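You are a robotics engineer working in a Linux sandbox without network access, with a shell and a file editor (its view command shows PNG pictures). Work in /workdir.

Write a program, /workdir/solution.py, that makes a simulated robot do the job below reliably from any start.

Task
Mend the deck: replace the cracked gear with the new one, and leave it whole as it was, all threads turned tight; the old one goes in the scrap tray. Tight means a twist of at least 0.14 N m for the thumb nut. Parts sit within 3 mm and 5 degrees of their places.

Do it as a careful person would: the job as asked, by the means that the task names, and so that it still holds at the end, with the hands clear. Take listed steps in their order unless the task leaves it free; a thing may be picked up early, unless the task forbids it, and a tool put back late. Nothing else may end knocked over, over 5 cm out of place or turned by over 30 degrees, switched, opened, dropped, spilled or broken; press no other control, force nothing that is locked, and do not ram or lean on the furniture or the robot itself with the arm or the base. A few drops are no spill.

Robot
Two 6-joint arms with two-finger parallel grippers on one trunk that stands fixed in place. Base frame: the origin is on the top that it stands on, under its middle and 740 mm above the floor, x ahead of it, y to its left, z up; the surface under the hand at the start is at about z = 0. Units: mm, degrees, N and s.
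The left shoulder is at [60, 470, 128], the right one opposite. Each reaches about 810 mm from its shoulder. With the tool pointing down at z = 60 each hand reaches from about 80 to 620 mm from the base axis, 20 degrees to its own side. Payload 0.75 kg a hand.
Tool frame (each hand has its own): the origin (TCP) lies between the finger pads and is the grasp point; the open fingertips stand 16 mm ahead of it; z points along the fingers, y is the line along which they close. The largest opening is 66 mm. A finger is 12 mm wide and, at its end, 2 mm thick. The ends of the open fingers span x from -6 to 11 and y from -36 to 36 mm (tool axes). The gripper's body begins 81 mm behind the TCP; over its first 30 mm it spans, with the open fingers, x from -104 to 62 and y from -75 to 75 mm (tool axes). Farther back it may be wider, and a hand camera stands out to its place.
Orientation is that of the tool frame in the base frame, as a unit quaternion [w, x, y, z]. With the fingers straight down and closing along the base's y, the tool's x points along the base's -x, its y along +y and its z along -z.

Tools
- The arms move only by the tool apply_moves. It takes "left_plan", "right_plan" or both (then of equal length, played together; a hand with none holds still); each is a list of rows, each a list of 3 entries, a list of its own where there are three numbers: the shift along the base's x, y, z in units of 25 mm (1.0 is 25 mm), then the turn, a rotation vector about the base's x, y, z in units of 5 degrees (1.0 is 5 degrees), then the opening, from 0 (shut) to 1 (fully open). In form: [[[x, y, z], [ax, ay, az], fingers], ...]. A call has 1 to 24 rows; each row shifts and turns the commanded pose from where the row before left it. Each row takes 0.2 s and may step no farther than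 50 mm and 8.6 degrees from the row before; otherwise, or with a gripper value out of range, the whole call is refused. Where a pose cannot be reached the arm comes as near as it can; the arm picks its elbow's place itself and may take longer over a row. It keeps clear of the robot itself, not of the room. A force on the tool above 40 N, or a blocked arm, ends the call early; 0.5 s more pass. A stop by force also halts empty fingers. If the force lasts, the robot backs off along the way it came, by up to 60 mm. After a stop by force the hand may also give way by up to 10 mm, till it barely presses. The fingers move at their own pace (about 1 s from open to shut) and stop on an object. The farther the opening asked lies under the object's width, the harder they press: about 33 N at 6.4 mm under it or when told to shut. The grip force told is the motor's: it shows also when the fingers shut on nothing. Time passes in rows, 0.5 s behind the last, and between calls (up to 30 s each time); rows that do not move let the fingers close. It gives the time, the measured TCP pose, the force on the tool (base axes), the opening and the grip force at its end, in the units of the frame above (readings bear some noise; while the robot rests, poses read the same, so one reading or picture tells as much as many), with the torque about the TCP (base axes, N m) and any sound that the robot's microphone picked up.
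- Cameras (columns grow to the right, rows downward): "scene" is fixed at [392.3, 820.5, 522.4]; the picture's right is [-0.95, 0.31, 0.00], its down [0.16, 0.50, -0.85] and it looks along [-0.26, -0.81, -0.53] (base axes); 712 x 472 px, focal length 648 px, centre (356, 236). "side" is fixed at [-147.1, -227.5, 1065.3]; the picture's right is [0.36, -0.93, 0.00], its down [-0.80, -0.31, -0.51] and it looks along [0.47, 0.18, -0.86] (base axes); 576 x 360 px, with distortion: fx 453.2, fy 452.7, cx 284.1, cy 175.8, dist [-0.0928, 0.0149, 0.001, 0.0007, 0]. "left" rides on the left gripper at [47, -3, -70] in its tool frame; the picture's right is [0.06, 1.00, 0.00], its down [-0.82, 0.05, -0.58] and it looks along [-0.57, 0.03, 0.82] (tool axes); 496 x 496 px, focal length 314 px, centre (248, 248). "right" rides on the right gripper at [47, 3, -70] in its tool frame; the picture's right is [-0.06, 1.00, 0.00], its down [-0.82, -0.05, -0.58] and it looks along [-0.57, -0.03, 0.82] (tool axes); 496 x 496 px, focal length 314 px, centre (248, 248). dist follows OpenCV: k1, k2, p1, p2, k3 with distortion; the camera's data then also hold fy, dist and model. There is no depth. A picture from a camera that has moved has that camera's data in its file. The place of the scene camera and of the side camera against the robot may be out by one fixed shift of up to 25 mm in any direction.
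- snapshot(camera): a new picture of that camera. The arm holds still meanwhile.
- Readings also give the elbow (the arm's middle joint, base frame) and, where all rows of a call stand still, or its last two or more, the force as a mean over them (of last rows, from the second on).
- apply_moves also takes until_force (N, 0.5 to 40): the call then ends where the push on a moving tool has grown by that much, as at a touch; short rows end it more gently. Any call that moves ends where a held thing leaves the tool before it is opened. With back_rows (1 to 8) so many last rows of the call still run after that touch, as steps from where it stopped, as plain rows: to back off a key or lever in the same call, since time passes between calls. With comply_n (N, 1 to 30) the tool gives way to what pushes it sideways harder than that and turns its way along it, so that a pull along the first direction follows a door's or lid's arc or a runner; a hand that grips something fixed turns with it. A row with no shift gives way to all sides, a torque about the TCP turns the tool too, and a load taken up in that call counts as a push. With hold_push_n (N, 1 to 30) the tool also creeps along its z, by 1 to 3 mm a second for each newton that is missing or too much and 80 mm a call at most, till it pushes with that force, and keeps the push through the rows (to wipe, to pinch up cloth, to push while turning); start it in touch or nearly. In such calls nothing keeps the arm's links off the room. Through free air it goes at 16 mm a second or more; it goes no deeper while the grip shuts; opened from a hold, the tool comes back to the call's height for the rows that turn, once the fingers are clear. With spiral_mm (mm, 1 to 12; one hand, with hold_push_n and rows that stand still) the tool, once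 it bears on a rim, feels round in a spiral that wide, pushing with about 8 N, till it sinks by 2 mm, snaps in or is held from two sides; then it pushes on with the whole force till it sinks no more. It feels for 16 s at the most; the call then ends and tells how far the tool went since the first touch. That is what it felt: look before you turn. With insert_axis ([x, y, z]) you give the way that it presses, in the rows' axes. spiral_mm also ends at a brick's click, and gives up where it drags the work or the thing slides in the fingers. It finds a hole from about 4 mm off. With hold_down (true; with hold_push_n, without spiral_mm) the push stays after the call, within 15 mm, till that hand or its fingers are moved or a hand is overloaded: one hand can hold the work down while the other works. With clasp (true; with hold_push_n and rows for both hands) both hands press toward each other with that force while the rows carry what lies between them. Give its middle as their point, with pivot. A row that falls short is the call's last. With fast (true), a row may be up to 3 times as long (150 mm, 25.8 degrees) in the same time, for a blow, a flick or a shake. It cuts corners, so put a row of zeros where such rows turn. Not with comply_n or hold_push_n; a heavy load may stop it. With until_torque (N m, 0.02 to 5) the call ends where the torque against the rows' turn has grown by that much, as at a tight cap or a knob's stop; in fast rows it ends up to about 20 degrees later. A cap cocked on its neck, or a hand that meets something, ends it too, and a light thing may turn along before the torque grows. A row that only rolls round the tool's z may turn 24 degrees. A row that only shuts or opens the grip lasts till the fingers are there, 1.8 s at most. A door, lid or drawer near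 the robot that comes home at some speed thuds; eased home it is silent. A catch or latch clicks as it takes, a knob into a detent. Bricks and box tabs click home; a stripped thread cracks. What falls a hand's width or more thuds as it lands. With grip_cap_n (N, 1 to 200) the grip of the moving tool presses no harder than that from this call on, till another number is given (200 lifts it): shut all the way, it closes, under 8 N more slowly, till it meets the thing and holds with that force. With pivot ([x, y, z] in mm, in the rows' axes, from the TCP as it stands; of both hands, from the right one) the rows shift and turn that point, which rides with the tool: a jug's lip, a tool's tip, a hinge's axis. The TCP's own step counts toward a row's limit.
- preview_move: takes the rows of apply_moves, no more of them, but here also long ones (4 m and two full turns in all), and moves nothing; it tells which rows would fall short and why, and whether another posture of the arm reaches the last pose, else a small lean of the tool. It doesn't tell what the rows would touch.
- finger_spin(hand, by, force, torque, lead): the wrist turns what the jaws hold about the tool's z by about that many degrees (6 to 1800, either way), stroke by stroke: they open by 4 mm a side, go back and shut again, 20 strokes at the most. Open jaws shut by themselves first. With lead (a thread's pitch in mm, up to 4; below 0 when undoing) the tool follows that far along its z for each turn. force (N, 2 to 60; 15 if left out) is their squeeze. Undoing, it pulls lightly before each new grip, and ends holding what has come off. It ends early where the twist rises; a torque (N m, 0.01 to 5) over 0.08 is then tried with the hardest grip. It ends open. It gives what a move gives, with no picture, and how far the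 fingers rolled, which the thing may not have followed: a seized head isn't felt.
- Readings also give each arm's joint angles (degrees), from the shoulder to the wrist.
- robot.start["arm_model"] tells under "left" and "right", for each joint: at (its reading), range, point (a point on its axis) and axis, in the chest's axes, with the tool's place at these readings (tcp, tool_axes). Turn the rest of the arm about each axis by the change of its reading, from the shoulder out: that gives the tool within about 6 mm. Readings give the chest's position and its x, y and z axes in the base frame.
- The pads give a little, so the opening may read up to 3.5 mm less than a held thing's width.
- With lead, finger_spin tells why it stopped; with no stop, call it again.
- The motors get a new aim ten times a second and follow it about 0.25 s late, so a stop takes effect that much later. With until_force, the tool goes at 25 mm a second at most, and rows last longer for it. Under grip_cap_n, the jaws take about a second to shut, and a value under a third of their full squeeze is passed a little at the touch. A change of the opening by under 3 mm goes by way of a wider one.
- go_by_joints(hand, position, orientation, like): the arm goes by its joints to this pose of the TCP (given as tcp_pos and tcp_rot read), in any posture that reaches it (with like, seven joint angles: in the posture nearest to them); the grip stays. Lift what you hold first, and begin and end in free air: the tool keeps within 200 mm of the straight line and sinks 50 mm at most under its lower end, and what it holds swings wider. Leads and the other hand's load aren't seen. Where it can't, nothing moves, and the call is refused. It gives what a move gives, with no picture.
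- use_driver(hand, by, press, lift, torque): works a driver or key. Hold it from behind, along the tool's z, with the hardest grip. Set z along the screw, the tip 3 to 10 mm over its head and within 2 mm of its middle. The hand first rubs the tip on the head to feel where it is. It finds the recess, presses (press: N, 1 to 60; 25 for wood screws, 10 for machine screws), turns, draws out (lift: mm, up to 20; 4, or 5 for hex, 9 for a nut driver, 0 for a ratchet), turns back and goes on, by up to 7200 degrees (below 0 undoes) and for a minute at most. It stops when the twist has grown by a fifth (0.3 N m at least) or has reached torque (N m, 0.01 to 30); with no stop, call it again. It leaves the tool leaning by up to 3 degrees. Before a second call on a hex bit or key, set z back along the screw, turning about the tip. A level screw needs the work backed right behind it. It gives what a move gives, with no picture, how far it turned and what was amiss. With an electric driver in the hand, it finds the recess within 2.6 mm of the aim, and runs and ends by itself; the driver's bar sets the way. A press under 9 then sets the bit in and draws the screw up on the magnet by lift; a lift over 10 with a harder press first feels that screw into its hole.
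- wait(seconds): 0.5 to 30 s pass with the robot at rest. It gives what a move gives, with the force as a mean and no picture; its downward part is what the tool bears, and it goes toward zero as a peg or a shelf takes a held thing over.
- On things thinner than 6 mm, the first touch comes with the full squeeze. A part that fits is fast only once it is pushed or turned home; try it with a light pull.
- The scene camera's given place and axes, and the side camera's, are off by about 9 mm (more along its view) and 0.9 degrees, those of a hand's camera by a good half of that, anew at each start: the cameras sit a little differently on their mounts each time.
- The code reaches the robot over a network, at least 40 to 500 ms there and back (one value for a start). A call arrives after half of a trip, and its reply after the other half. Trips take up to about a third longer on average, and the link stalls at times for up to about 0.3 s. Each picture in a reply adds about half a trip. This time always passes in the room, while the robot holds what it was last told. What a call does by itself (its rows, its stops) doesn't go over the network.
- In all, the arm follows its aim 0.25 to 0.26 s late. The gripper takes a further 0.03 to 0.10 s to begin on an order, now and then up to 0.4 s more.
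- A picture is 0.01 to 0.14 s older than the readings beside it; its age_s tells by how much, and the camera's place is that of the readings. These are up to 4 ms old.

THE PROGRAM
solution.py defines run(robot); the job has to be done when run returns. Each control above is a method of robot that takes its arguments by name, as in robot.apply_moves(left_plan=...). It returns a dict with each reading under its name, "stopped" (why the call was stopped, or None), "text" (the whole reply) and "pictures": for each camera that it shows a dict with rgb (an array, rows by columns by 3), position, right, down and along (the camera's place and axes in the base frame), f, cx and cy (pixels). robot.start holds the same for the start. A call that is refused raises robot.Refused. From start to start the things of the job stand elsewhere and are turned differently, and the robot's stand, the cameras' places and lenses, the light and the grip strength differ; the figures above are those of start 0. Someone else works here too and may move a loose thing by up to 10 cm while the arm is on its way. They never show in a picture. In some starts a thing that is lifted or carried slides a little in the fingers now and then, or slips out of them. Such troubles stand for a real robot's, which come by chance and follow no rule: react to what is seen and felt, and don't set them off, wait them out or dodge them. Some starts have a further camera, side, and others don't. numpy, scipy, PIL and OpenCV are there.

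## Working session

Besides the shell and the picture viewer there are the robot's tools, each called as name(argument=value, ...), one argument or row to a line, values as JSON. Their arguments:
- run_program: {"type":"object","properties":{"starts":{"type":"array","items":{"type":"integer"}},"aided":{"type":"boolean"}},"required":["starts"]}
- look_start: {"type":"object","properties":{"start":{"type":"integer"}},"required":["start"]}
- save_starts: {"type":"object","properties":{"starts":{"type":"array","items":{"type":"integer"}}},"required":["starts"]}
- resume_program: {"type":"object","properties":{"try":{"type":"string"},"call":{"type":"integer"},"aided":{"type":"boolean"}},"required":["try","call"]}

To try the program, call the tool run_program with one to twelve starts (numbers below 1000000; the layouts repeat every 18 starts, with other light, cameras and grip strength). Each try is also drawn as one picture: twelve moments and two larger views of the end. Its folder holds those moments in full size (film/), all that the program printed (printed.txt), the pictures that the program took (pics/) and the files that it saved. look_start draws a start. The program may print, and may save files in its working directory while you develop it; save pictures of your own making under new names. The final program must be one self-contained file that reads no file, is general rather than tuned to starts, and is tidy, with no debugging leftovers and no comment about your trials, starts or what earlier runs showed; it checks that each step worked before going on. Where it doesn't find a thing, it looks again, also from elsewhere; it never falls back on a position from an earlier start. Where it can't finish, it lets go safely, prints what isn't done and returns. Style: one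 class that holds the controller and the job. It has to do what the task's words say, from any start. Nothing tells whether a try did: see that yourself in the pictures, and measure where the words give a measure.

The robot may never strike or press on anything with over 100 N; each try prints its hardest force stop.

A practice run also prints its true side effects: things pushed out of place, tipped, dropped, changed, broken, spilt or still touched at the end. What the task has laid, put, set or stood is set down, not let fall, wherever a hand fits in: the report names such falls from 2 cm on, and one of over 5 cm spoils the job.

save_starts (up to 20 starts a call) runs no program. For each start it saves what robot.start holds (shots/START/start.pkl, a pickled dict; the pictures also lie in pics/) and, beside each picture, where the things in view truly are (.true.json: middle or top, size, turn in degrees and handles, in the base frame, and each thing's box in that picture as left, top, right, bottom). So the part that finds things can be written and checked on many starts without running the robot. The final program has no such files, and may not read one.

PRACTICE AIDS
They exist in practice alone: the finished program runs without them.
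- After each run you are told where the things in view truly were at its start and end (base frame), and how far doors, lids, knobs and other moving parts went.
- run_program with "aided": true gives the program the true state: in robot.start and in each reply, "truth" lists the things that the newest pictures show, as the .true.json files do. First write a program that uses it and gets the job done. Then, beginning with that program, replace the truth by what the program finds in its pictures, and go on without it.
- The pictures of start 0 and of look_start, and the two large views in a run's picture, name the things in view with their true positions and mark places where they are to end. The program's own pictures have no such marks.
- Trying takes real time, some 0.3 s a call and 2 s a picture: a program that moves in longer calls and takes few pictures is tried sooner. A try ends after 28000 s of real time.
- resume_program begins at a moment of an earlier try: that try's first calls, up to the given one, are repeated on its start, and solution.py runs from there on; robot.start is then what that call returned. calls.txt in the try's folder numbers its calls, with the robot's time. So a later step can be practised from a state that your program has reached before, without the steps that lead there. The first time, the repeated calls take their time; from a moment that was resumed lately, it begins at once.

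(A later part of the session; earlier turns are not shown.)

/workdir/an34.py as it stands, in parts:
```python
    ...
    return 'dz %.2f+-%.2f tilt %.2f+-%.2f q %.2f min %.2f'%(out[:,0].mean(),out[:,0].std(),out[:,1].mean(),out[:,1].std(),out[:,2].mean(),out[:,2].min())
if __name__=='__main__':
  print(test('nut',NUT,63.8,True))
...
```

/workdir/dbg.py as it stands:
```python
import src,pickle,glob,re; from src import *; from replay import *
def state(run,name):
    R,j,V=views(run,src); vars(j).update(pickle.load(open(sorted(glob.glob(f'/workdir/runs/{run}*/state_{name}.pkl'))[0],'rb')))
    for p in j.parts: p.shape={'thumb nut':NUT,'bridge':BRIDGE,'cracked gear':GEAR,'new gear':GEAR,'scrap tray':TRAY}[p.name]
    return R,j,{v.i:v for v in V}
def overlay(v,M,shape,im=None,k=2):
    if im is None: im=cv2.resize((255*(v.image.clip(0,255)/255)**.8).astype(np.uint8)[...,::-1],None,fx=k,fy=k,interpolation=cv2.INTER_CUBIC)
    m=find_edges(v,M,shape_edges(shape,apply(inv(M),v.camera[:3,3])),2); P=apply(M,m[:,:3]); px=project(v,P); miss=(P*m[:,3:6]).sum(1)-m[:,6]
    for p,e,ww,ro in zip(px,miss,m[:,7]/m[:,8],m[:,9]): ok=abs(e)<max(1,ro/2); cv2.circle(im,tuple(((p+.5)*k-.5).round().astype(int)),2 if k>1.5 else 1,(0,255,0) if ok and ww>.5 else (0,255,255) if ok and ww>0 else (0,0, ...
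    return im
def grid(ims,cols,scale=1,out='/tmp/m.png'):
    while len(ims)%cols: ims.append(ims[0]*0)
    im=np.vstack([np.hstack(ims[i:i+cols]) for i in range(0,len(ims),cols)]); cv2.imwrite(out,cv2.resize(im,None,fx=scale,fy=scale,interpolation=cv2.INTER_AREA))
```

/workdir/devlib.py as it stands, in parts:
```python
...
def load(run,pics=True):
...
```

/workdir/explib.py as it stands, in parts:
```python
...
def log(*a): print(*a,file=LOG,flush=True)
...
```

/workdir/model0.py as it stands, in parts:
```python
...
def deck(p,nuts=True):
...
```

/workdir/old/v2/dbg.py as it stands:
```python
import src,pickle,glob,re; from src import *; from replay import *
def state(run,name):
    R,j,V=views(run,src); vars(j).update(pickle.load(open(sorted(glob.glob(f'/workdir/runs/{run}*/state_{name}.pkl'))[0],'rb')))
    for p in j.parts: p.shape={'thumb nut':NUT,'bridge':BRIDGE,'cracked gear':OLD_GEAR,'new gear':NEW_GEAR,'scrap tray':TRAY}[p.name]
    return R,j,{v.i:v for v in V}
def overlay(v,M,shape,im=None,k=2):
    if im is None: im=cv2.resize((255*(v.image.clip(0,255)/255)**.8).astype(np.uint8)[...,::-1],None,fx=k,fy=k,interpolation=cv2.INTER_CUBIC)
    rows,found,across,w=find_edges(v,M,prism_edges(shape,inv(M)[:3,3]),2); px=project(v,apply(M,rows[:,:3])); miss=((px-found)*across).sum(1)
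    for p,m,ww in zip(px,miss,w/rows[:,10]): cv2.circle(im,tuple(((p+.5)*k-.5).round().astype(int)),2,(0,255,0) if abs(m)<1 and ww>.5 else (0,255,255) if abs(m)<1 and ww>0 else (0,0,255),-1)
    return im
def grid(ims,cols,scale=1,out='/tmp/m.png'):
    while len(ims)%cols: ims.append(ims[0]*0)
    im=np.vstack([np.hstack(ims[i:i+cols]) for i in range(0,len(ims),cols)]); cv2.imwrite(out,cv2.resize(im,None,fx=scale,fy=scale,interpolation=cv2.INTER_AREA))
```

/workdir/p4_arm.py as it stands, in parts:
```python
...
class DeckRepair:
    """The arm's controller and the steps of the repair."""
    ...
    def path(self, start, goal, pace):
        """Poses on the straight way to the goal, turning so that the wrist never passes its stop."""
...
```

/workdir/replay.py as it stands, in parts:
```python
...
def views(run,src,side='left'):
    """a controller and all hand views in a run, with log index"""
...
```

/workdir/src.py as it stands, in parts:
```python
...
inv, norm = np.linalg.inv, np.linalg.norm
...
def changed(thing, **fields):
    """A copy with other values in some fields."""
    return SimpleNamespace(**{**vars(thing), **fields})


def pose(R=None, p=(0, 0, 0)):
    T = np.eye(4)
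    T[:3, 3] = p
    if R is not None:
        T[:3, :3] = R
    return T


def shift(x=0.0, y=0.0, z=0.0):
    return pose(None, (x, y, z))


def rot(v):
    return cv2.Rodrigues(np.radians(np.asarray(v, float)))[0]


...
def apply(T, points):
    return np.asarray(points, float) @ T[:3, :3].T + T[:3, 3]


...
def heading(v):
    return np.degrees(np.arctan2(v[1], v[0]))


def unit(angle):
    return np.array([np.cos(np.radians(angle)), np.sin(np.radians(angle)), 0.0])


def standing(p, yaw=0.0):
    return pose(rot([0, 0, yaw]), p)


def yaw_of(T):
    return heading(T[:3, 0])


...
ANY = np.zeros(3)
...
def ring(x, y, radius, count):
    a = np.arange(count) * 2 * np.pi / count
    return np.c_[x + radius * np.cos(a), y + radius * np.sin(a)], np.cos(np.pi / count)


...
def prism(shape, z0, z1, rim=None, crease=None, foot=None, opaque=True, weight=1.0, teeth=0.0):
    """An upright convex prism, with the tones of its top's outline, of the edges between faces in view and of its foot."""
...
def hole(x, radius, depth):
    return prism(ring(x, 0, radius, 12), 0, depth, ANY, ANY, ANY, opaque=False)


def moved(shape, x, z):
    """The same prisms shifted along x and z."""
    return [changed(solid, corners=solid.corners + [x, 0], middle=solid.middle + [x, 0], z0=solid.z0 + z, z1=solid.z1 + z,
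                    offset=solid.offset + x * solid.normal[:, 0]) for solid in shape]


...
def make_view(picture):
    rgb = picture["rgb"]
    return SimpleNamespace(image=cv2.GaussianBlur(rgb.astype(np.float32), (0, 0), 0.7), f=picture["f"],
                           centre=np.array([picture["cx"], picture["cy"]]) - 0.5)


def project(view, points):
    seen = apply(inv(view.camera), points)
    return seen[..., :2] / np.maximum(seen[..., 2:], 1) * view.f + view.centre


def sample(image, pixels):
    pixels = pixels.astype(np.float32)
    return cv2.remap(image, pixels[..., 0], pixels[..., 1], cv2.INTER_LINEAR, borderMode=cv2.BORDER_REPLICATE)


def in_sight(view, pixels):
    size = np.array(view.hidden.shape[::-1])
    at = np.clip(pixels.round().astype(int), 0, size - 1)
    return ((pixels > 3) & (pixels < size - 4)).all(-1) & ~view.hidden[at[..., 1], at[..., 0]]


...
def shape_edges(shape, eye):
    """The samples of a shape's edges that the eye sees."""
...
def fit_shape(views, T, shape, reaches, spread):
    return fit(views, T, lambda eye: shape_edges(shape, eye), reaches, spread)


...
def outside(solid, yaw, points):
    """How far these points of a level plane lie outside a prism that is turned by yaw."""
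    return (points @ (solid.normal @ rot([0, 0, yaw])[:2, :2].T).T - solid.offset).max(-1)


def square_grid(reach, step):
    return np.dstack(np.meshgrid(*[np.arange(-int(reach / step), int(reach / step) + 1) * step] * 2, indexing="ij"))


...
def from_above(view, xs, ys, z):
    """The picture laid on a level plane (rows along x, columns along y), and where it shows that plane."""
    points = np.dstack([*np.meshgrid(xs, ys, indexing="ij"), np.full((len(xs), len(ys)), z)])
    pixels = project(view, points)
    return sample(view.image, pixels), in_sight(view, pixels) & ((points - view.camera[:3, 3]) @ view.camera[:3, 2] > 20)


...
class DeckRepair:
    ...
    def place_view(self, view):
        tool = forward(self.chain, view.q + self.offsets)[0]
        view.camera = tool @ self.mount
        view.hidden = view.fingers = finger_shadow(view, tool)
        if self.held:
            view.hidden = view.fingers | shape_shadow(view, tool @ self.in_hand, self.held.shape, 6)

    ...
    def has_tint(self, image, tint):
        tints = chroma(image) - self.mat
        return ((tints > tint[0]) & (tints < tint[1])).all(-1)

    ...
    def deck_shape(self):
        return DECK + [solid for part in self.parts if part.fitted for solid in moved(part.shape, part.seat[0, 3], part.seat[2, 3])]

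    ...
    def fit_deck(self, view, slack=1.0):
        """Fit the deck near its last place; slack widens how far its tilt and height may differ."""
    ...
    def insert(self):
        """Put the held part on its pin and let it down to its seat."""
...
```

```bash
cd /workdir
grep -h "SAMPLE\|FAILED" runs/025*/trace.txt | sed "s/'name': //; s/'size[^]]*\], //; s/\[[0-9, ]*\] \[[0-9, ]*\]$//; s/'foot_top.*//; s/'centre': //; s/SAMPLE//; s/'yaw': //; s/'tilt': //" | cut -c1-90 | paste - - | column -t -s$'\t'
cat > an44.py <<'EOF'
from dbg import *
import os
S=[]
for d in sorted(glob.glob('runs/025_*')):
    run=d[5:]; R,j,VV=views(run,src); V={v.i:v for v in VV}
    for f in sorted(glob.glob(d+'/state_d*.pkl')):
        st=pickle.load(open(f,'rb')); s=st['sample']
        vs={i:dict(rgb=R.log[i][2]['pictures']['left']['rgb'],f=V[i].f,centre=V[i].centre,q=V[i].q,opening=V[i].opening) for i in s['high']+s['close']}
        S.append(dict(name=run[9:]+'_'+f[-5],state=st,views=vs,**s))
pickle.dump(S,open('/workdir/drops.pkl','wb')); print(len(S))
EOF
python3 an44.py
cat > dropdbg.py <<'EOF'
from dbg import *
S=pickle.load(open('/workdir/drops.pkl','rb'))
class NoRobot: start=None
def setup(s):
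    j=DeckRepair(NoRobot); new={p.name:p for p in j.parts}; vars(j).update(s['state']); j.held=None
    for p in j.parts:
        for k,v in vars(new[p.name]).items():
            if k in ('shape','tint','grip_z','width') or k not in vars(p): setattr(p,k,v)
    V={}
    for i,d in s['views'].items():
        v=make_view(dict(rgb=d['rgb'],f=d['f'],cx=d['centre'][0]+.5,cy=d['centre'][1]+.5)); v.q=d['q']; v.opening=d['opening']; j.place_view(v); V[i]=v
    return j,j.parts[s['part']],[V[i] for i in s['high']],[V[i] for i in s['close']]
def crop(v,c,half=60,size=200,im=None,k=1):
    p=project(v,np.array(c,float)); z=v.f/apply(inv(v.camera),c)[2]*half
    if im is None: im=v.image[...,::-1].clip(0,255).astype(np.uint8)
    p=(p+.5)*k-.5; z*=k; M=np.array([[size/2/z,0,size/2-p[0]*size/2/z],[0,size/2/z,size/2-p[1]*size/2/z]])
    return cv2.warpAffine(im,M,(size,size),flags=cv2.INTER_CUBIC)
EOF
cat > an45.py <<'EOF'
from dropdbg import *
ims=[]
for s in S:
    if not s['close']: continue
    j,part,H,C=setup(s); im=crop(C[1],s['truth']['centre'],70 if part is j.bridge else 45,200); cv2.putText(im,'%s t%d'%(s['name'],s['truth']['tilt']),(3,14),0,.5,(0,0,255),1); ims.append(im)
grid(ims,8,1)
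EOF
python3 an45.py
```

```text
50bash: column: command not found
```

View /tmp/m.png

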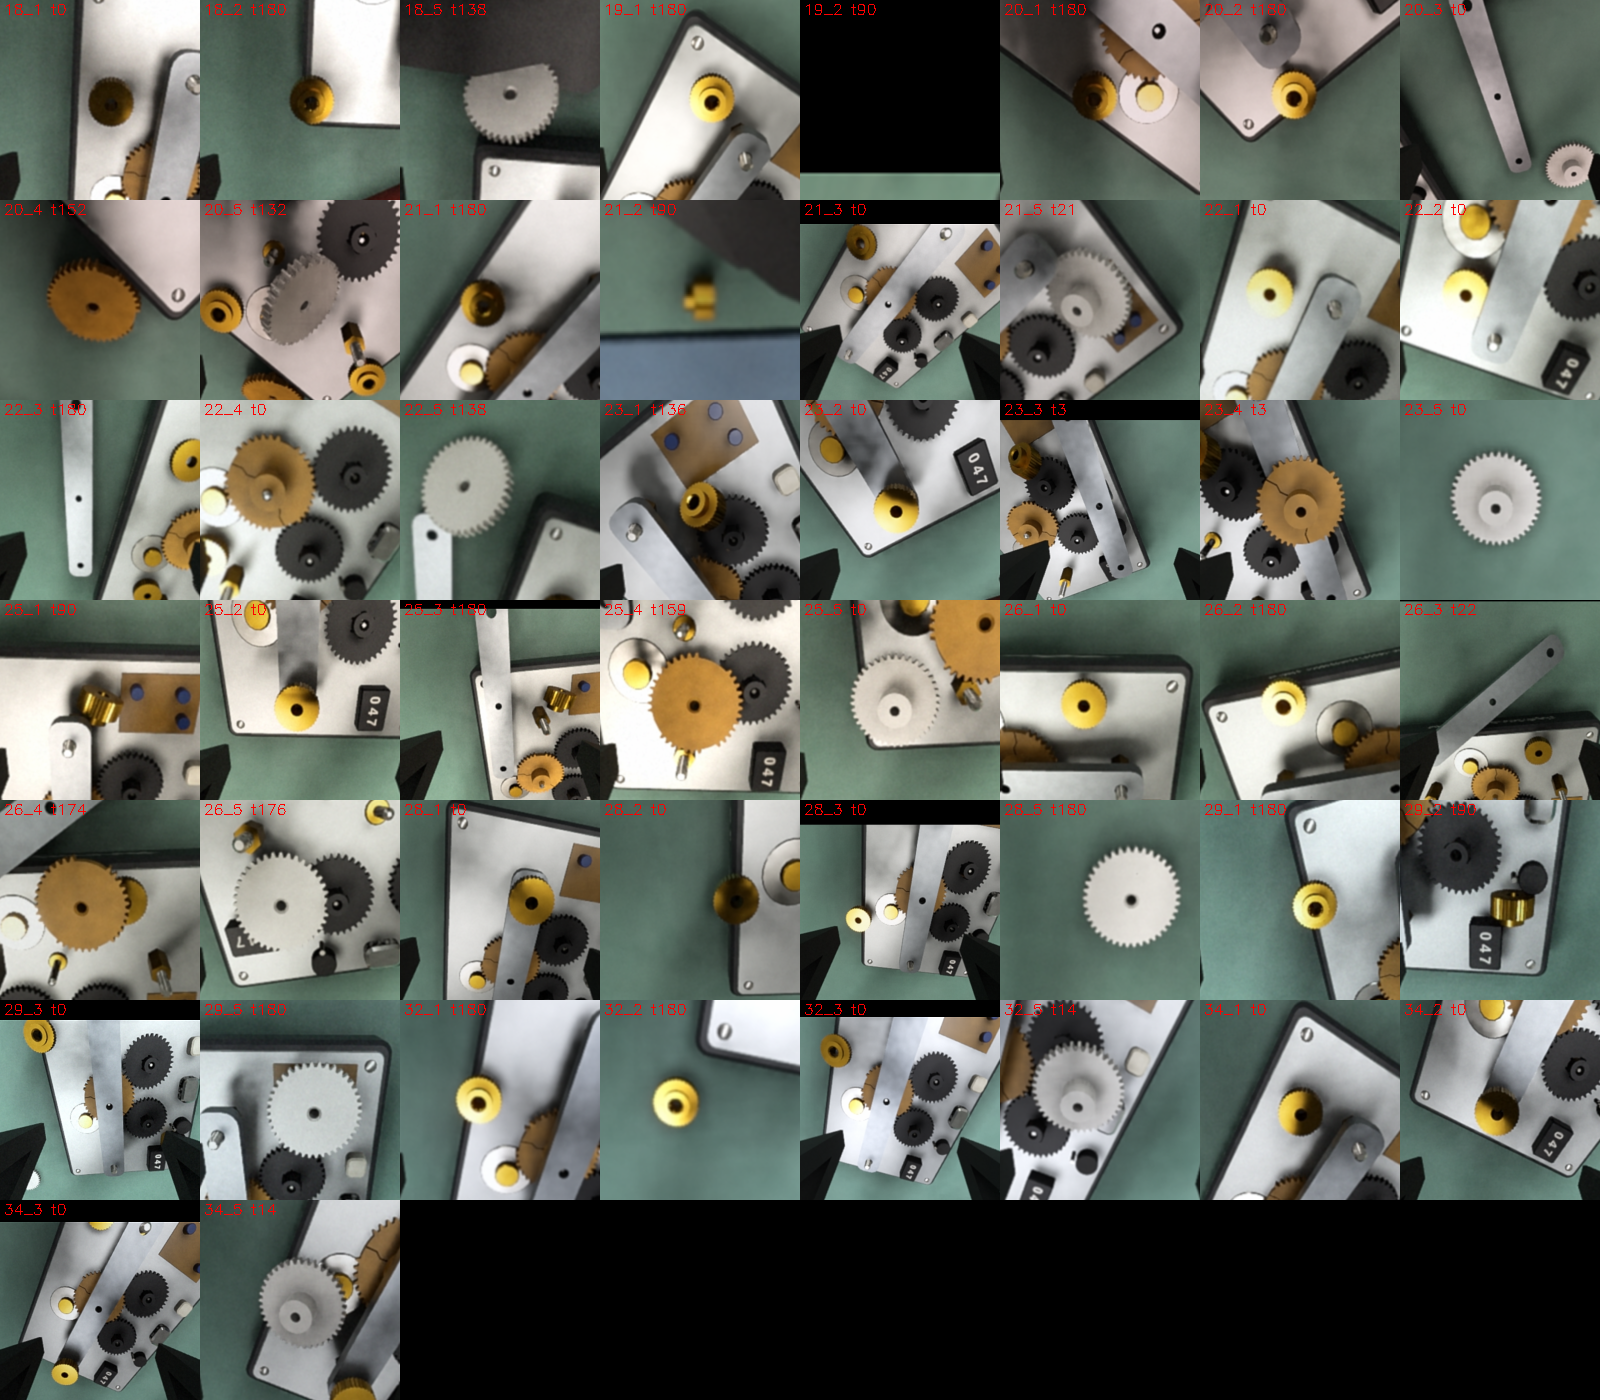

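```bash
cd /workdir && cat > srch.py <<'EOF'
from dropdbg import *
VOXEL=np.array([2.0,2.0,3.0])
def depth_in(shape,T,points):
    """How deep these points lie within a shape; below zero outside it."""
    points=apply(inv(T),points)
    return np.max([np.minimum(-outside(solid,0,points[...,:2]),np.minimum(points[...,2]-solid.z0,solid.z1-points[...,2])) for solid in shape if solid.opaque],axis=0)
def turns(part):
    if part.round:
        return [rot(tilt*unit(way)) for tilt in range(0,181,15) for way in np.linspace(0,360,max(1,round(24*np.sin(np.radians(tilt)))),endpoint=False)]
    return [rot([0,0,yaw])@rot([0,pitch,0])@rot([roll,0,0]) for yaw in range(0,180,3) for pitch in range(-48,49,8) for roll in (0,90)]
def inner_points(shape,step):
    """points within a shape"""
    P=[]
    for s in shape:
        if s.opaque:
            g=square_grid(70,step).reshape(-1,2); g=g[outside(s,0,g)<-1.5]
            P.append(np.c_[g,np.full(len(g),(s.z0+s.z1)/2)])
    return np.vstack(P)
def known(j,part):
    return [(j.deck,j.deck_shape())]+[(p.pose,p.shape) for p in j.parts if p is not part and p is not j.tray and not p.fitted and p.pose is not None]
P=dict(blur=1.0,sat=12,perp=0.6,tint=0.3,solid=1.0)
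def rough_poses(j,views,part,centre,reach,top=30):
    size=norm(part.shape[0].middle,axis=1).max()
    pad=np.ceil(np.array([size+8,size+8,min(size+8,55)])/VOXEL).astype(int)
    xs,ys=(centre[k]+VOXEL[k]*np.arange(-int(reach/VOXEL[k])-pad[k],int(reach/VOXEL[k])+pad[k]+1) for k in (0,1)); zs=np.arange(-3,90,VOXEL[2])
    ways=np.arange(0,180,15); edges=0; like=0; count=0
    for v in views:
        v=changed(v,image=cv2.GaussianBlur(v.image,(0,0),P['blur']*v.f/v.camera[2,3]))
        im,seen=(np.stack(x,2) for x in zip(*(from_above(v,xs,ys,z) for z in zs)))
        gx,gy=np.gradient(im,axis=(0,1)); xx,yy,xy=(gx*gx).sum(-1),(gy*gy).sum(-1),(gx*gy).sum(-1)
        e=np.sqrt(np.maximum([xx*float(s*s)+yy*float(c*c)-xy*float(2*s*c) for c,s,_ in map(unit,ways)],0))
        edges=edges+seen*(e/(e+P['sat']/2)); like=like+seen*j.has_tint(im,part.tint).astype(np.float32); count=count+seen.astype(np.float32)
    count=np.maximum(count,min(len(views),3)); edges=(edges-P['perp']*np.roll(edges,6,0))/count
    pts=np.stack(np.meshgrid(xs,ys,zs,indexing='ij'),-1).astype(np.float32)
    solid=pts[...,2]<0
    for T,shape in known(j,part):
        for s in shape:
            if s.opaque:
                flat=outside(s,yaw_of(T),pts[:,:,0,:2]-T[:2,3])<-0.5; solid|=flat[...,None]&(zs>T[2,3]+s.z0)&(zs<T[2,3]+s.z1+0.5)
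    inside=(P['tint']*like/count-P['solid']*solid).astype(np.float32)
    nz=22
    vols=np.pad(np.concatenate([edges,inside[None]]).astype(np.float32),((0,0),(0,0),(0,0),(pad[2],pad[2]))); vols[-1,:,:,:pad[2]]=-P['solid']
    vols=np.ascontiguousarray(vols.transpose(0,3,1,2))
    n=np.array([len(xs),len(ys),0])-2*pad; n[2]=nz
    mid=np.array([0,0,(part.shape[0].z0+part.shape[0].z1)/2]); inner=inner_points(part.shape,max(5,size/6))-mid; out=[]
    for R in turns(part):
        rows=shape_edges(part.shape,1000*R[2]); rows=rows[norm((rows[:,3:6]@R.T)[:,:2],axis=1)>0.5]; rows=rows[::max(1,len(rows)//36)]
        k=np.round(heading((rows[:,3:6]@R.T).T)/15).astype(int)%12
        score=0
        for pts_,ks in (((rows[:,:3]-mid)@R.T,k),(inner@R.T,[12]*len(inner))):
            tot=np.zeros((n[2],n[0],n[1]),np.float32)
            for (a,b,c),kk in zip(np.round(pts_/VOXEL).astype(int)+pad,ks): tot+=vols[kk,c:c+n[2],a:a+n[0],b:b+n[1]]
            score=score+tot/len(pts_)
        for _ in range(2):
            c,a,b=np.unravel_index(score.argmax(),score.shape)
            out.append((score[c,a,b],pose(R,[xs[a+pad[0]],ys[b+pad[1]],zs[c]])@shift(*-mid))); score[:,max(a-7,0):a+8,max(b-7,0):b+8]=-9
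    out.sort(key=lambda x:-x[0]); keep=[]
    for sc,T in out:
        ax=2 if part.round else 0
        if not any(norm(apply(T,mid)-apply(U,mid))<10 and (T[:3,ax]@U[:3,ax]>np.cos(np.radians(25)) if part.round else abs(T[:3,0]@U[:3,0])>np.cos(np.radians(10)) and abs(T[:3,2]@U[:3,2])>.7) for _,U in keep): keep.append((sc,T))
        if len(keep)>=top: break
    return keep
def centre_of(part,T): return apply(T,[0,0,max(s.z1 for s in part.shape)/2])
def tilt_of(T): return np.degrees(np.arccos(np.clip(T[2,2],-1,1)))
def truth_pos(j,s):
    """truth centre brought into my frame by way of the deck"""
    return np.array(s['truth']['centre'])+s['shift']
def register(j,views):
    for v in views:
        f=j.fit_deck(v,3)
        if f.quality>0.6 and f.count>60: v.camera=j.deck@inv(f.pose)@v.camera
if __name__=='__main__':
    import sys,time
    res={}
    for s in S:
        if not s['close'] or s['name'] in ('19_2','21_2','23_2','25_2','21_3','28_3','29_3','32_3','34_3'): continue
        j,part,H,C=setup(s)
        for p in j.parts:
            if p is not j.new_gear and p is not j.tray: p.pose=None
        register(j,H); register(j,C); t=time.time()
        c=np.array(s['truth']['centre']); d=c-s['mid']; ctr=s['mid']+d*max(0,1-70/norm(d[:2]))
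        K=rough_poses(j,H,part,ctr,90); res[s['name']]=K
        def good(T):
            dt=tilt_of(T)-s['truth']['tilt']
            if not part.round: dt=min(tilt_of(T),180-tilt_of(T))-min(s['truth']['tilt'],180-s['truth']['tilt'])
            return norm(centre_of(part,T)-c)<13 and abs(dt)<25
        r=[k for k,(sc,T) in enumerate(K) if good(T)]; near=[k for k,(sc,T) in enumerate(K) if norm(centre_of(part,T)-c)<15]
        print(s['name'],part.name[:7],'tilt',s['truth']['tilt'],'rank',r[:1],'near',near[:1],'%.2f'%K[0][0],'%.2f'%K[r[0]][0] if r else '','t%.1f'%(time.time()-t),flush=True)
    pickle.dump(res,open('rough.pkl','wb'))
EOF
python3 srch.py | paste - -
```

```text
18_1 thumb n tilt 0 rank [0] near [0] 0.83 0.83 t2.4	18_2 thumb n tilt 180 rank [8] near [3] 0.83 0.79 t2.2
18_5 new gea tilt 138 rank [0] near [0] 0.80 0.80 t3.0	19_1 thumb n tilt 180 rank [2] near [0] 0.75 0.73 t1.9
20_1 thumb n tilt 180 rank [1] near [0] 0.73 0.72 t2.4	20_2 thumb n tilt 180 rank [3] near [0] 0.80 0.78 t2.1
20_3 bridge tilt 0 rank [0] near [0] 0.82 0.82 t14.4	20_4 cracked tilt 152 rank [0] near [0] 0.81 0.81 t3.2
20_5 new gea tilt 132 rank [0] near [0] 0.75 0.75 t3.2	21_1 thumb n tilt 180 rank [0] near [0] 0.73 0.73 t2.3
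21_5 new gea tilt 21 rank [0] near [0] 0.77 0.77 t3.0	22_1 thumb n tilt 0 rank [] near [1] 0.76  t2.0
22_2 thumb n tilt 0 rank [] near [] 0.81  t2.2	22_3 bridge tilt 180 rank [] near [8] 0.84  t14.8
22_4 cracked tilt 0 rank [] near [9] 0.76  t3.3	22_5 new gea tilt 138 rank [1] near [1] 0.73 0.72 t3.5
23_1 thumb n tilt 136 rank [0] near [0] 0.72 0.72 t2.2	23_3 bridge tilt 3 rank [0] near [0] 0.83 0.83 t15.3
23_4 cracked tilt 3 rank [1] near [0] 0.78 0.78 t3.4	23_5 new gea tilt 0 rank [0] near [0] 0.82 0.82 t3.2
25_1 thumb n tilt 90 rank [29] near [26] 0.73 0.60 t2.5	25_3 bridge tilt 180 rank [0] near [0] 0.80 0.80 t15.6
25_4 cracked tilt 159 rank [0] near [0] 0.80 0.80 t2.9	25_5 new gea tilt 0 rank [0] near [0] 0.77 0.77 t3.4
26_1 thumb n tilt 0 rank [4] near [4] 0.75 0.73 t2.7	26_2 thumb n tilt 180 rank [29] near [20] 0.79 0.69 t2.6
26_3 bridge tilt 22 rank [0] near [0] 0.82 0.82 t16.0	26_4 cracked tilt 174 rank [0] near [0] 0.80 0.80 t3.2
26_5 new gea tilt 176 rank [0] near [0] 0.80 0.80 t3.3	28_1 thumb n tilt 0 rank [] near [] 0.63  t2.5
28_2 thumb n tilt 0 rank [] near [0] 0.77  t2.2	28_5 new gea tilt 180 rank [0] near [0] 0.79 0.79 t3.1
29_1 thumb n tilt 180 rank [1] near [0] 0.80 0.78 t2.2	29_2 thumb n tilt 90 rank [] near [14] 0.79  t2.3
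29_5 new gea tilt 180 rank [0] near [0] 0.83 0.83 t3.4	32_1 thumb n tilt 180 rank [2] near [0] 0.82 0.80 t2.0
32_2 thumb n tilt 180 rank [23] near [23] 0.83 0.72 t2.2	32_5 new gea tilt 14 rank [0] near [0] 0.79 0.79 t3.0
34_1 thumb n tilt 0 rank [0] near [0] 0.84 0.84 t2.3	34_2 thumb n tilt 0 rank [] near [] 0.84  t2.2
34_5 new gea tilt 14 rank [1] near [0] 0.77 0.76 t3.1	
```

```bash
cd /workdir && cat >> dropdbg.py <<'EOF'
def others(j,s):
    """earlier dropped parts at their true places"""
    for p in j.parts[:4]: p.pose=None
    if s['part']==4: j.new_gear.pose=None
    for o in S:
        if o['name'][:2]==s['name'][:2] and o['part']<s['part'] and o['truth']:
            p=j.parts[o['part']]; t=o['truth']; p.pose=standing(np.array(t['centre'])-[0,0,max(x.z1 for x in p.shape)/2]+offset(j,s),t['yaw'])
def offset(j,s):
    return np.r_[apply(j.deck,[0,14,0])[:2]-np.array(s['deck'][:2]),0]
EOF
python3 - <<'EOF'
import pickle,glob,sys
sys.path.insert(0,'/workdir')
from devlib import load
S=pickle.load(open('/workdir/drops.pkl','rb')); last=None
for s in S:
    if s['name'][:2]!=last: L=load('025_start'+s['name'][:2],False); last=s['name'][:2]
    s['deck']=[t['centre'] for i in s['high'] for t in L[i][2]['truth'] if t['name']=='tape deck'][0]
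pickle.dump(S,open('/workdir/drops.pkl','wb'))
EOF
cat > an46.py <<'EOF'
from srch import *
res=pickle.load(open('rough.pkl','rb')); ims=[]
for s in S:
    if s['name'] in ('22_1','22_2','22_3','25_1','26_2','28_2','29_2','32_2'):
        j,part,H,C=setup(s); register(j,H); c=np.array(s['truth']['centre'])+offset(j,s)
        for v in H:
            im=overlay(v,res[s['name']][0][1],part.shape,k=2); im=crop(v,c,80,300,im,2); cv2.putText(im,s['name'],(3,14),0,.5,(0,0,255),1); ims.append(im)
grid(ims,8,0.7)
EOF
python3 an46.py
```

```text
(no output)
```

View /tmp/m.png

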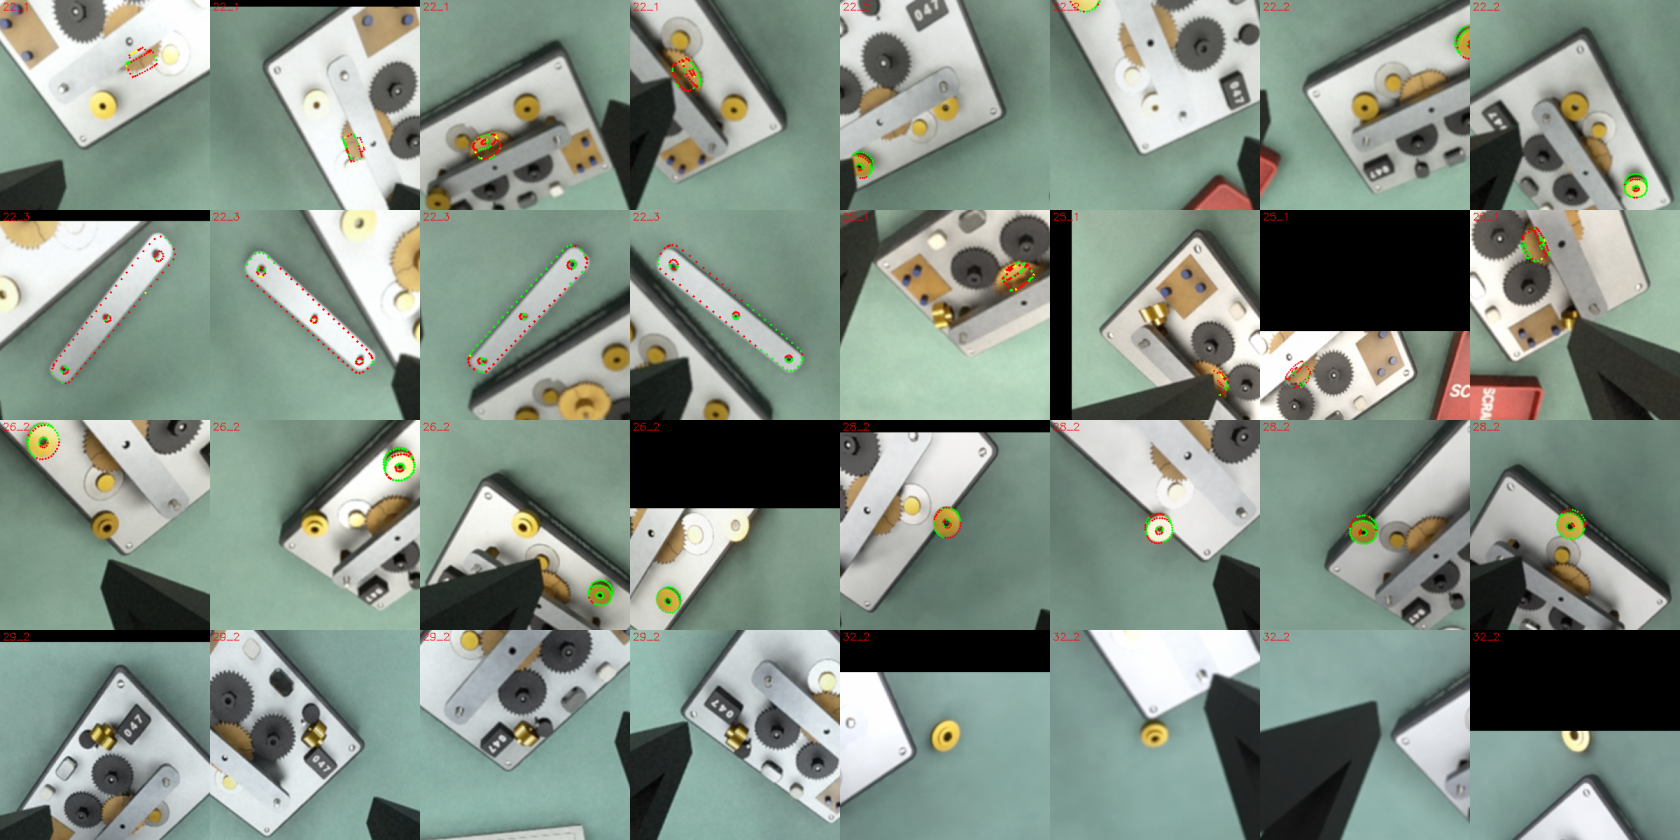

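```bash
cd /workdir && cat > srch2.py <<'EOF'
from srch import *
import srch,sys,time
def rough2(j,views,part,centre,reach,top):
    K=rough_poses(j,views,part,centre,reach,400); keep=[]
    for sc,T in K:
        if sum(norm(centre_of(part,T)-centre_of(part,U))<15 for _,U in keep)<top[1]: keep.append((sc,T))
        if len(keep)>=top[0]: break
    return keep
def refine(j,views,part,T,reaches):
    mid=shift(z=(part.shape[0].z0+part.shape[0].z1)/2)
    f=fit_shape(views,T@mid,moved(part.shape,0,-mid[2,3]),reaches,(8,8,0.1 if part.round else 3,3,3,3) if part.round else (15,5,3,3,3,3)); f.pose=f.pose@inv(mid)
    pts=apply(f.pose,inner_points(part.shape,4))
    f.sunk=np.max([depth_in(sh,U,pts) for U,sh in known(j,part)]+[-pts[:,2]],axis=0).max()
    tints=[]
    for v in views:
        px=project(v,pts); ok=in_sight(v,px); tints+=list(j.has_tint(sample(v.image,px[None])[0],part.tint)[ok])
    f.tint=np.mean(tints) if tints else 0
    return f
def err(j,s,part,T):
    c=np.array(s['truth']['centre'])+offset(j,s); t=tilt_of(T); tt=s['truth']['tilt']
    if not part.round: t,tt=min(t,180-t),min(tt,180-tt)
    return norm(centre_of(part,T)-c),t-tt
if __name__=='__main__':
    res={}; half=int(sys.argv[1])
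    for n,s in enumerate(S):
        if n%2!=half or not s['close'] or s['name'] in ('19_2','21_2','23_2','25_2','21_3','28_3','29_3','32_3','34_3','28_1','34_2','22_4'): continue
        j,part,H,C=setup(s); others(j,s)
        register(j,H); register(j,C); t=time.time()
        c=np.array(s['truth']['centre'])+offset(j,s); d=c-s['mid']; ctr=s['mid']+d*max(0,1-70/norm(d[:2]))
        K=rough2(j,H,part,ctr,90,(24,4)); K2=rough2(j,C,part,c,16,(12,12)); res[s['name']]=(K,K2)
    pickle.dump(res,open('rough%d.pkl'%half,'wb'))
EOF
export OMP_NUM_THREADS=1 OPENBLAS_NUM_THREADS=1; (python3 srch2.py 0 & python3 srch2.py 1; wait)
cat > an47.py <<'EOF'
from srch2 import *
res={**pickle.load(open('rough0.pkl','rb')),**pickle.load(open('rough1.pkl','rb'))}
for s in S:
    if s['name'] not in res: continue
    j,part,H,C=setup(s); others(j,s); register(j,H); register(j,C); K,K2=res[s['name']]; t=time.time()
    F=[refine(j,H,part,T,(4,3,2,2)) for _,T in K]; E=[err(j,s,part,f.pose) for f in F]
    d=lambda f:'q%.2f n%3d t%.1f s%+.0f'%(f.quality,f.count,f.tint,f.sunk)
    g=max([f for f,e in zip(F,E) if e[0]<10],key=lambda f:f.quality,default=None); b=max([f for f,e in zip(F,E) if e[0]>=10],key=lambda f:f.quality,default=None)
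    F=[refine(j,C,part,T,(6,4,3,2,2)) for _,T in K2]; E=[err(j,s,part,f.pose) for f in F]
    g2=max([(f,e) for f,e in zip(F,E) if e[0]<6 and abs(e[1])<15],key=lambda f:f[0].quality,default=None); b2=max([(f,e) for f,e in zip(F,E) if not(e[0]<6 and abs(e[1])<15)],key=lambda f:f[0].quality,default=None)
    print(s['name'],'%3d'%s['truth']['tilt'],'HI',g and d(g),'| bad',b and d(b),'|| CL',g2 and d(g2[0])+' e%.1f %+.0f'%g2[1],'| bad',b2 and d(b2[0])+' e%.1f %+.0f'%b2[1],flush=True)
EOF
python3 an47.py
```

```text
18_1   0 HI q0.98 n241 t1.0 s-2 | bad q0.43 n103 t0.8 s+1 || CL q0.93 n163 t0.9 s-3 e0.5 +0 | bad q0.76 n145 t1.0 s-8 e3.1 +178
18_2 180 HI q0.85 n231 t0.8 s-4 | bad q0.77 n168 t1.0 s+3 || CL q0.79 n147 t0.9 s-4 e1.5 -1 | bad q0.84 n149 t1.0 s+0 e4.4 -179
18_5 138 HI q0.51 n103 t1.0 s-1 | bad q0.46 n 94 t1.0 s+2 || CL None | bad q0.47 n 75 t1.0 s-3 e3.5 +15
19_1 180 HI q0.87 n214 t0.7 s-5 | bad q0.42 n 99 t0.8 s+2 || CL q0.78 n144 t1.0 s-4 e1.4 -2 | bad q0.82 n147 t1.0 s+0 e4.5 -179
20_1 180 HI q0.86 n232 t0.7 s-5 | bad q0.49 n126 t0.5 s+2 || CL q0.75 n142 t0.9 s-5 e0.5 -1 | bad q0.74 n132 t1.0 s+1 e3.9 -179
20_2 180 HI q0.88 n237 t0.9 s-5 | bad q0.48 n 89 t0.7 s-2 || CL q0.76 n145 t0.9 s-4 e1.2 -1 | bad q0.82 n146 t0.9 s+0 e4.4 -179
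20_3   0 HI q0.91 n339 t1.0 s-5 | bad q0.46 n166 t1.0 s-4 || CL q0.87 n239 t1.0 s-5 e1.0 +2 | bad q0.45 n118 t1.0 s+1 e3.1 +88
20_4 152 HI q0.67 n141 t1.0 s-2 | bad q0.36 n 78 t0.9 s-1 || CL q0.64 n103 t1.0 s-1 e4.5 +2 | bad q0.46 n 87 t1.0 s-3 e8.4 -119
20_5 132 HI q0.83 n185 t1.0 s-3 | bad q0.49 n115 t1.0 s-2 || CL q0.67 n109 t1.0 s-2 e0.7 +0 | bad q0.45 n 72 t1.0 s-3 e5.2 +31
21_1 180 HI q0.81 n220 t0.7 s-4 | bad q0.42 n103 t0.5 s+1 || CL q0.72 n138 t1.0 s-4 e2.1 -2 | bad q0.70 n119 t1.0 s-0 e5.0 -179
21_5  21 HI q0.68 n175 t1.0 s-2 | bad q0.47 n 99 t1.0 s-0 || CL q0.47 n 88 t1.0 s-1 e2.4 +10 | bad q0.38 n 72 t1.0 s-1 e2.3 -16
22_1   0 HI q0.87 n219 t0.8 s-3 | bad q0.44 n106 t0.9 s+2 || CL q0.79 n142 t0.9 s-2 e1.4 +3 | bad q0.65 n124 t0.8 s-8 e3.1 +176
22_2   0 HI q0.74 n186 t0.7 s-2 | bad q0.73 n164 t0.9 s+3 || CL q0.61 n108 t0.6 s-2 e0.9 +2 | bad q0.50 n 95 t0.6 s-3 e2.5 +162
22_3 180 HI q0.83 n312 t1.0 s-5 | bad q0.47 n174 t0.9 s-1 || CL q0.75 n206 t1.0 s-4 e0.7 +6 | bad q0.39 n106 t1.0 s+1 e7.6 +89
22_5 138 HI q0.90 n154 t1.0 s-2 | bad q0.44 n 95 t1.0 s-0 || CL q0.81 n133 t1.0 s-3 e1.9 +0 | bad q0.47 n 75 t1.0 s-5 e3.2 +19
23_1 136 HI q0.90 n234 t0.9 s-3 | bad q0.41 n108 t0.9 s-0 || CL q0.85 n173 t0.9 s-3 e0.8 +0 | bad q0.47 n 97 t0.8 s-2 e1.2 +20
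23_3   3 HI q0.86 n264 t1.0 s-6 | bad q0.46 n138 t1.0 s+5 || CL q0.89 n216 t1.0 s-5 e0.2 -0 | bad q0.36 n 83 t1.0 s+1 e10.2 +77
23_4   3 HI q0.72 n186 t1.0 s-1 | bad q0.37 n 79 t0.9 s+1 || CL q0.77 n141 t1.0 s-1 e1.6 +1 | bad q0.50 n 79 t1.0 s+0 e5.0 +155
23_5   0 HI q0.80 n143 t1.0 s-1 | bad q0.44 n 93 t1.0 s+2 || CL q0.79 n144 t1.0 s-0 e3.1 +0 | bad q0.55 n 88 t1.0 s+1 e6.3 +159
25_1  90 HI q0.47 n 91 t0.7 s-4 | bad q0.52 n 92 t0.6 s+1 || CL q0.53 n 99 t0.9 s-3 e2.5 -12 | bad q0.40 n 75 t0.8 s-1 e5.6 -60
25_3 180 HI q0.81 n309 t1.0 s-5 | bad q0.44 n164 t0.9 s-13 || CL q0.90 n229 t1.0 s-5 e1.3 +1 | bad q0.36 n 78 t1.0 s+1 e4.5 +88
25_4 159 HI q0.71 n146 t1.0 s-2 | bad q0.38 n 82 t0.5 s-1 || CL q0.66 n105 t1.0 s-2 e1.0 +0 | bad q0.42 n 67 t1.0 s+0 e7.3 -20
25_5   0 HI q0.74 n167 t1.0 s-3 | bad q0.59 n115 t1.0 s-0 || CL q0.71 n131 t1.0 s-2 e1.2 +3 | bad q0.48 n 76 t1.0 s-3 e2.6 +161
26_1   0 HI q0.94 n204 t0.8 s-2 | bad q0.50 n104 t0.9 s+0 || CL q0.92 n163 t0.9 s-3 e0.5 +1 | bad q0.73 n138 t0.9 s-8 e3.2 +179
26_2 180 HI q0.84 n220 t0.7 s-5 | bad q0.48 n 89 t1.0 s+1 || CL q0.72 n134 t0.8 s-4 e0.9 -1 | bad q0.73 n135 t0.9 s+1 e4.1 -178
26_3  22 HI q0.92 n349 t1.0 s-2 | bad q0.39 n144 t1.0 s-2 || CL q0.83 n199 t1.0 s-3 e0.9 +0 | bad q0.27 n 67 t1.0 s+3 e9.7 -3
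26_4 174 HI q0.71 n142 t1.0 s-2 | bad q0.41 n 99 t1.0 s-1 || CL q0.69 n109 t1.0 s-1 e2.3 +1 | bad q0.49 n 78 t1.0 s+2 e5.3 -21
26_5 176 HI q0.64 n135 t1.0 s-3 | bad q0.46 n 98 t1.0 s+2 || CL q0.71 n111 t1.0 s-3 e2.3 -0 | bad q0.49 n 77 t1.0 s+0 e1.9 -24
28_2   0 HI q0.91 n227 t0.8 s-3 | bad q0.45 n113 t0.9 s-0 || CL q0.90 n159 t1.0 s-3 e2.9 +1 | bad q0.74 n145 t0.9 s-9 e4.5 +179
28_5 180 HI q0.70 n 96 t1.0 s-4 | bad q0.44 n 97 t1.0 s-0 || CL q0.80 n126 t1.0 s-5 e5.0 -0 | bad q0.61 n 98 t1.0 s-2 e7.2 -24
29_1 180 HI q0.88 n239 t0.9 s-4 | bad q0.47 n110 t0.8 s-5 || CL q0.82 n158 t0.9 s-4 e1.3 -1 | bad q0.85 n146 t1.0 s+0 e4.5 -180
29_2  90 HI q0.57 n152 t1.0 s-2 | bad q0.91 n237 t0.9 s+3 || CL q0.53 n 91 t1.0 s-3 e2.1 +9 | bad q0.49 n 92 t1.0 s-2 e3.6 -15
29_5 180 HI q0.70 n149 t1.0 s-3 | bad q0.50 n106 t0.9 s+1 || CL q0.74 n116 t1.0 s-3 e2.1 -2 | bad q0.57 n 90 t1.0 s+1 e5.0 -27
32_1 180 HI q0.84 n228 t0.9 s-4 | bad q0.42 n113 t0.6 s+0 || CL q0.78 n151 t1.0 s-4 e1.7 -1 | bad q0.75 n135 t0.9 s+0 e4.6 -179
32_2 180 HI q0.77 n119 t1.0 s+3 | bad q0.60 n162 t1.0 s+3 || CL q0.86 n167 t0.9 s-3 e1.0 -2 | bad q0.83 n151 t1.0 s+2 e4.1 -178
32_5  14 HI q0.70 n178 t1.0 s-5 | bad q0.57 n119 t1.0 s-3 || CL q0.77 n144 t1.0 s-4 e1.0 -0 | bad q0.61 n 97 t1.0 s-2 e11.8 +151
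34_1   0 HI q1.00 n254 t1.0 s-2 | bad q0.45 n 98 t0.8 s+1 || CL q0.94 n165 t0.9 s-3 e1.2 +1 | bad q0.76 n143 t0.9 s-8 e3.4 +179
34_5  14 HI q0.74 n190 t1.0 s-2 | bad q0.59 n125 t1.0 s+1 || CL q0.79 n150 t1.0 s-2 e1.2 +1 | bad q0.60 n 95 t1.0 s-0 e9.6 +141
```

```bash
cd /workdir && cat > an48.py <<'EOF'
from srch2 import *
res={**pickle.load(open('rough0.pkl','rb')),**pickle.load(open('rough1.pkl','rb'))}
def nutm(cw,tones,hw=1.0):
    h=hole(0,2.75,12); h.weight=hw
    return [prism(ring(0,0,9.8,32),3.5,12,ANY,ANY,ANY,teeth=0.8),prism(ring(0,0,5.5,16),0,3.5,*tones,weight=cw),h]
models=[nutm(.5,(None,None,ANY)),nutm(1,(ANY,ANY,ANY)),nutm(1,(None,ANY,ANY)),nutm(2,(ANY,ANY,ANY),2),nutm(2,(None,ANY,ANY),3)]
for s in S:
    if s['name'] not in res or s['part']>1 or s['truth']['tilt'] not in (0,180): continue
    j,part,H,C=setup(s); others(j,s); register(j,H); register(j,C); K,K2=res[s['name']]
    c=np.array(s['truth']['centre'])+offset(j,s); T=pose(rot([s['truth']['tilt'],0,0]),c)@shift(z=-6)
    out=[]
    for m in models:
        part.shape=m; o=''
        for V in (H,C):
            g=refine(j,V,part,T,(6,4,3,2,2)); b=refine(j,V,part,g.pose@shift(z=7.75)@pose(rot([180,0,0]))@shift(z=-7.75),(4,3,2,2))
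            o+='%+.2f '%(g.quality-b.quality)
        out.append(o)
    print(s['name'],'%3d'%s['truth']['tilt'],' | '.join(out),'q%.2f'%g.quality)
EOF
python3 an48.py
```

```text
18_1   0 +0.14 +0.17  | +0.32 +0.32  | +0.26 +0.28  | +0.45 +0.43  | +0.38 +0.40  q0.91
18_2 180 +0.08 -0.07  | +0.05 -0.11  | +0.06 -0.11  | +0.10 -0.15  | +0.09 -0.12  q0.65
19_1 180 +0.06 -0.06  | +0.01 -0.09  | +0.02 -0.11  | +0.03 -0.07  | +0.11 -0.07  q0.66
20_1 180 +0.06 -0.04  | +0.02 -0.12  | +0.01 -0.10  | +0.01 -0.13  | +0.06 -0.11  q0.63
20_2 180 +0.06 -0.06  | +0.01 -0.16  | +0.03 -0.13  | +0.04 -0.17  | +0.12 -0.13  q0.60
21_1 180 +0.09 +0.04  | +0.00 -0.06  | +0.04 -0.02  | +0.04 -0.07  | +0.01 +0.01  q0.61
22_1   0 +0.10 +0.13  | +0.26 +0.26  | +0.22 +0.23  | +0.36 +0.37  | +0.29 +0.32  q0.78
22_2   0 +0.08 +0.10  | +0.20 +0.20  | +0.16 +0.17  | +0.27 +0.28  | +0.20 +0.30  q0.70
26_1   0 +0.18 +0.19  | +0.35 +0.35  | +0.30 +0.30  | +0.50 +0.49  | +0.45 +0.40  q0.93
26_2 180 +0.03 +0.01  | -0.01 -0.06  | -0.01 -0.05  | +0.02 -0.08  | +0.08 -0.03  q0.60
28_2   0 +0.16 -0.06  | +0.32 -0.03  | +0.27 -0.05  | +0.45 -0.01  | +0.39 +0.02  q0.20
29_1 180 +0.04 -0.03  | +0.01 -0.11  | +0.00 -0.07  | +0.04 -0.11  | +0.09 -0.05  q0.70
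32_1 180 +0.05 +0.03  | -0.03 -0.07  | -0.00 -0.05  | -0.00 -0.06  | +0.05 +0.02  q0.64
32_2 180 +0.07 +0.02  | +0.02 -0.05  | +0.04 -0.03  | +0.06 -0.09  | +0.10 +0.02  q0.73
34_1   0 +0.16 +0.17  | +0.33 +0.33  | +0.28 +0.28  | +0.47 +0.48  | +0.41 +0.45  q0.95
```

```bash
cd /workdir && cat > an49.py <<'EOF'
from srch2 import *
def nutm(r,h,top=12):
    return [prism(ring(0,0,9.8,32),h,top,ANY,ANY,ANY,teeth=0.8),prism(ring(0,0,r,16),0,h,ANY,ANY,ANY),hole(0,2.75,top)]
ims=[];D=[]
for s in S:
    if s['name'] in ('19_1','32_2','29_1','20_2','23_1','29_2'):
        j,part,H,C=setup(s); others(j,s); register(j,C)
        c=np.array(s['truth']['centre'])+offset(j,s); part.shape=nutm(5.5,3.5)
        if s['truth']['tilt']==180: T=pose(rot([180,0,0]),c)@shift(z=-6)
        else:
            res={**pickle.load(open('rough0.pkl','rb')),**pickle.load(open('rough1.pkl','rb'))}
            T=max((refine(j,C,part,T,(6,4,3,2,2)) for _,T in res[s['name']][1]),key=lambda f:f.quality).pose
        g=refine(j,C,part,T,(6,4,3,2,2)); D.append((j,part,C,g.pose))
        for v in C[:2]: ims+=[crop(v,c,16,260),crop(v,c,16,260,overlay(v,g.pose,part.shape,k=8),8)]
grid(ims,8,0.75)
for h in (2.5,3,3.5,4,4.5,5):
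    o=[]
    for r in (5,5.5,6,6.5,7):
        q=[]
        for j,part,C,T in D: part.shape=nutm(r,h); q.append(refine(j,C,part,T,(3,2,2)).quality)
        o.append(np.mean(q))
    print(h,np.array(o))
EOF
python3 an49.py
```

```text
Traceback (most recent call last):
  File "/workdir/an49.py", line 20, in <module>
    for j,part,C,T in D: part.shape=nutm(r,h); q.append(refine(j,C,part,T,(3,2,2)).quality)
                                                        ~~~~~~^^^^^^^^^^^^^^^^^^^^
  File "/workdir/srch2.py", line 11, in refine
    f=fit_shape(views,T@mid,moved(part.shape,0,-mid[2,3]),reaches,(8,8,0.1 if part.round else 3,3,3,3) if part.round else (15,5,3,3,3,3)); f.pose=f.pose@inv(mid)
  File "/workdir/src.py", line 375, in fit_shape
    return fit(views, T, lambda eye: shape_edges(shape, eye), reaches, spread)
  File "/workdir/src.py", line 357, in fit
    marks = np.vstack([find_edges(view, T, edges(apply(inv(T), view.camera[:3, 3])), reach) for view in views])
                                           ~~~~~^^^^^^^^^^^^^^^^^^^^^^^^^^^^^^^^^^^
  File "/workdir/src.py", line 375, in <lambda>
    return fit(views, T, lambda eye: shape_edges(shape, eye), reaches, spread)
                                     ~~~~~~~~~~~^^^^^^^^^^^^
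  File "/workdir/src.py", line 285, in shape_edges
    rows.append(edge_rows([(*corner, z) for z in heights], UP[:3], ANY, 2.5, solid.weight, solid.teeth / 2, k))
                ~~~~~~~~~^^^^^^^^^^^^^^^^^^^^^^^^^^^^^^^^^^^^^^^^^^^^^^^^^^^^^^^^^^^^^^^^^^^^^^^^^^^^^^^^^^^^^
  File "/workdir/src.py", line 267, in edge_rows
    rows[:, :3], rows[:, 3:3 + along.shape[-1]], rows[:, 6:9], rows[:, 9], rows[:, 10:] = points, along, tone, length, (weight, teeth, owner)
    ~~~~^^^^^^^
ValueError: could not broadcast input array from shape (0,) into shape (0,3)
```

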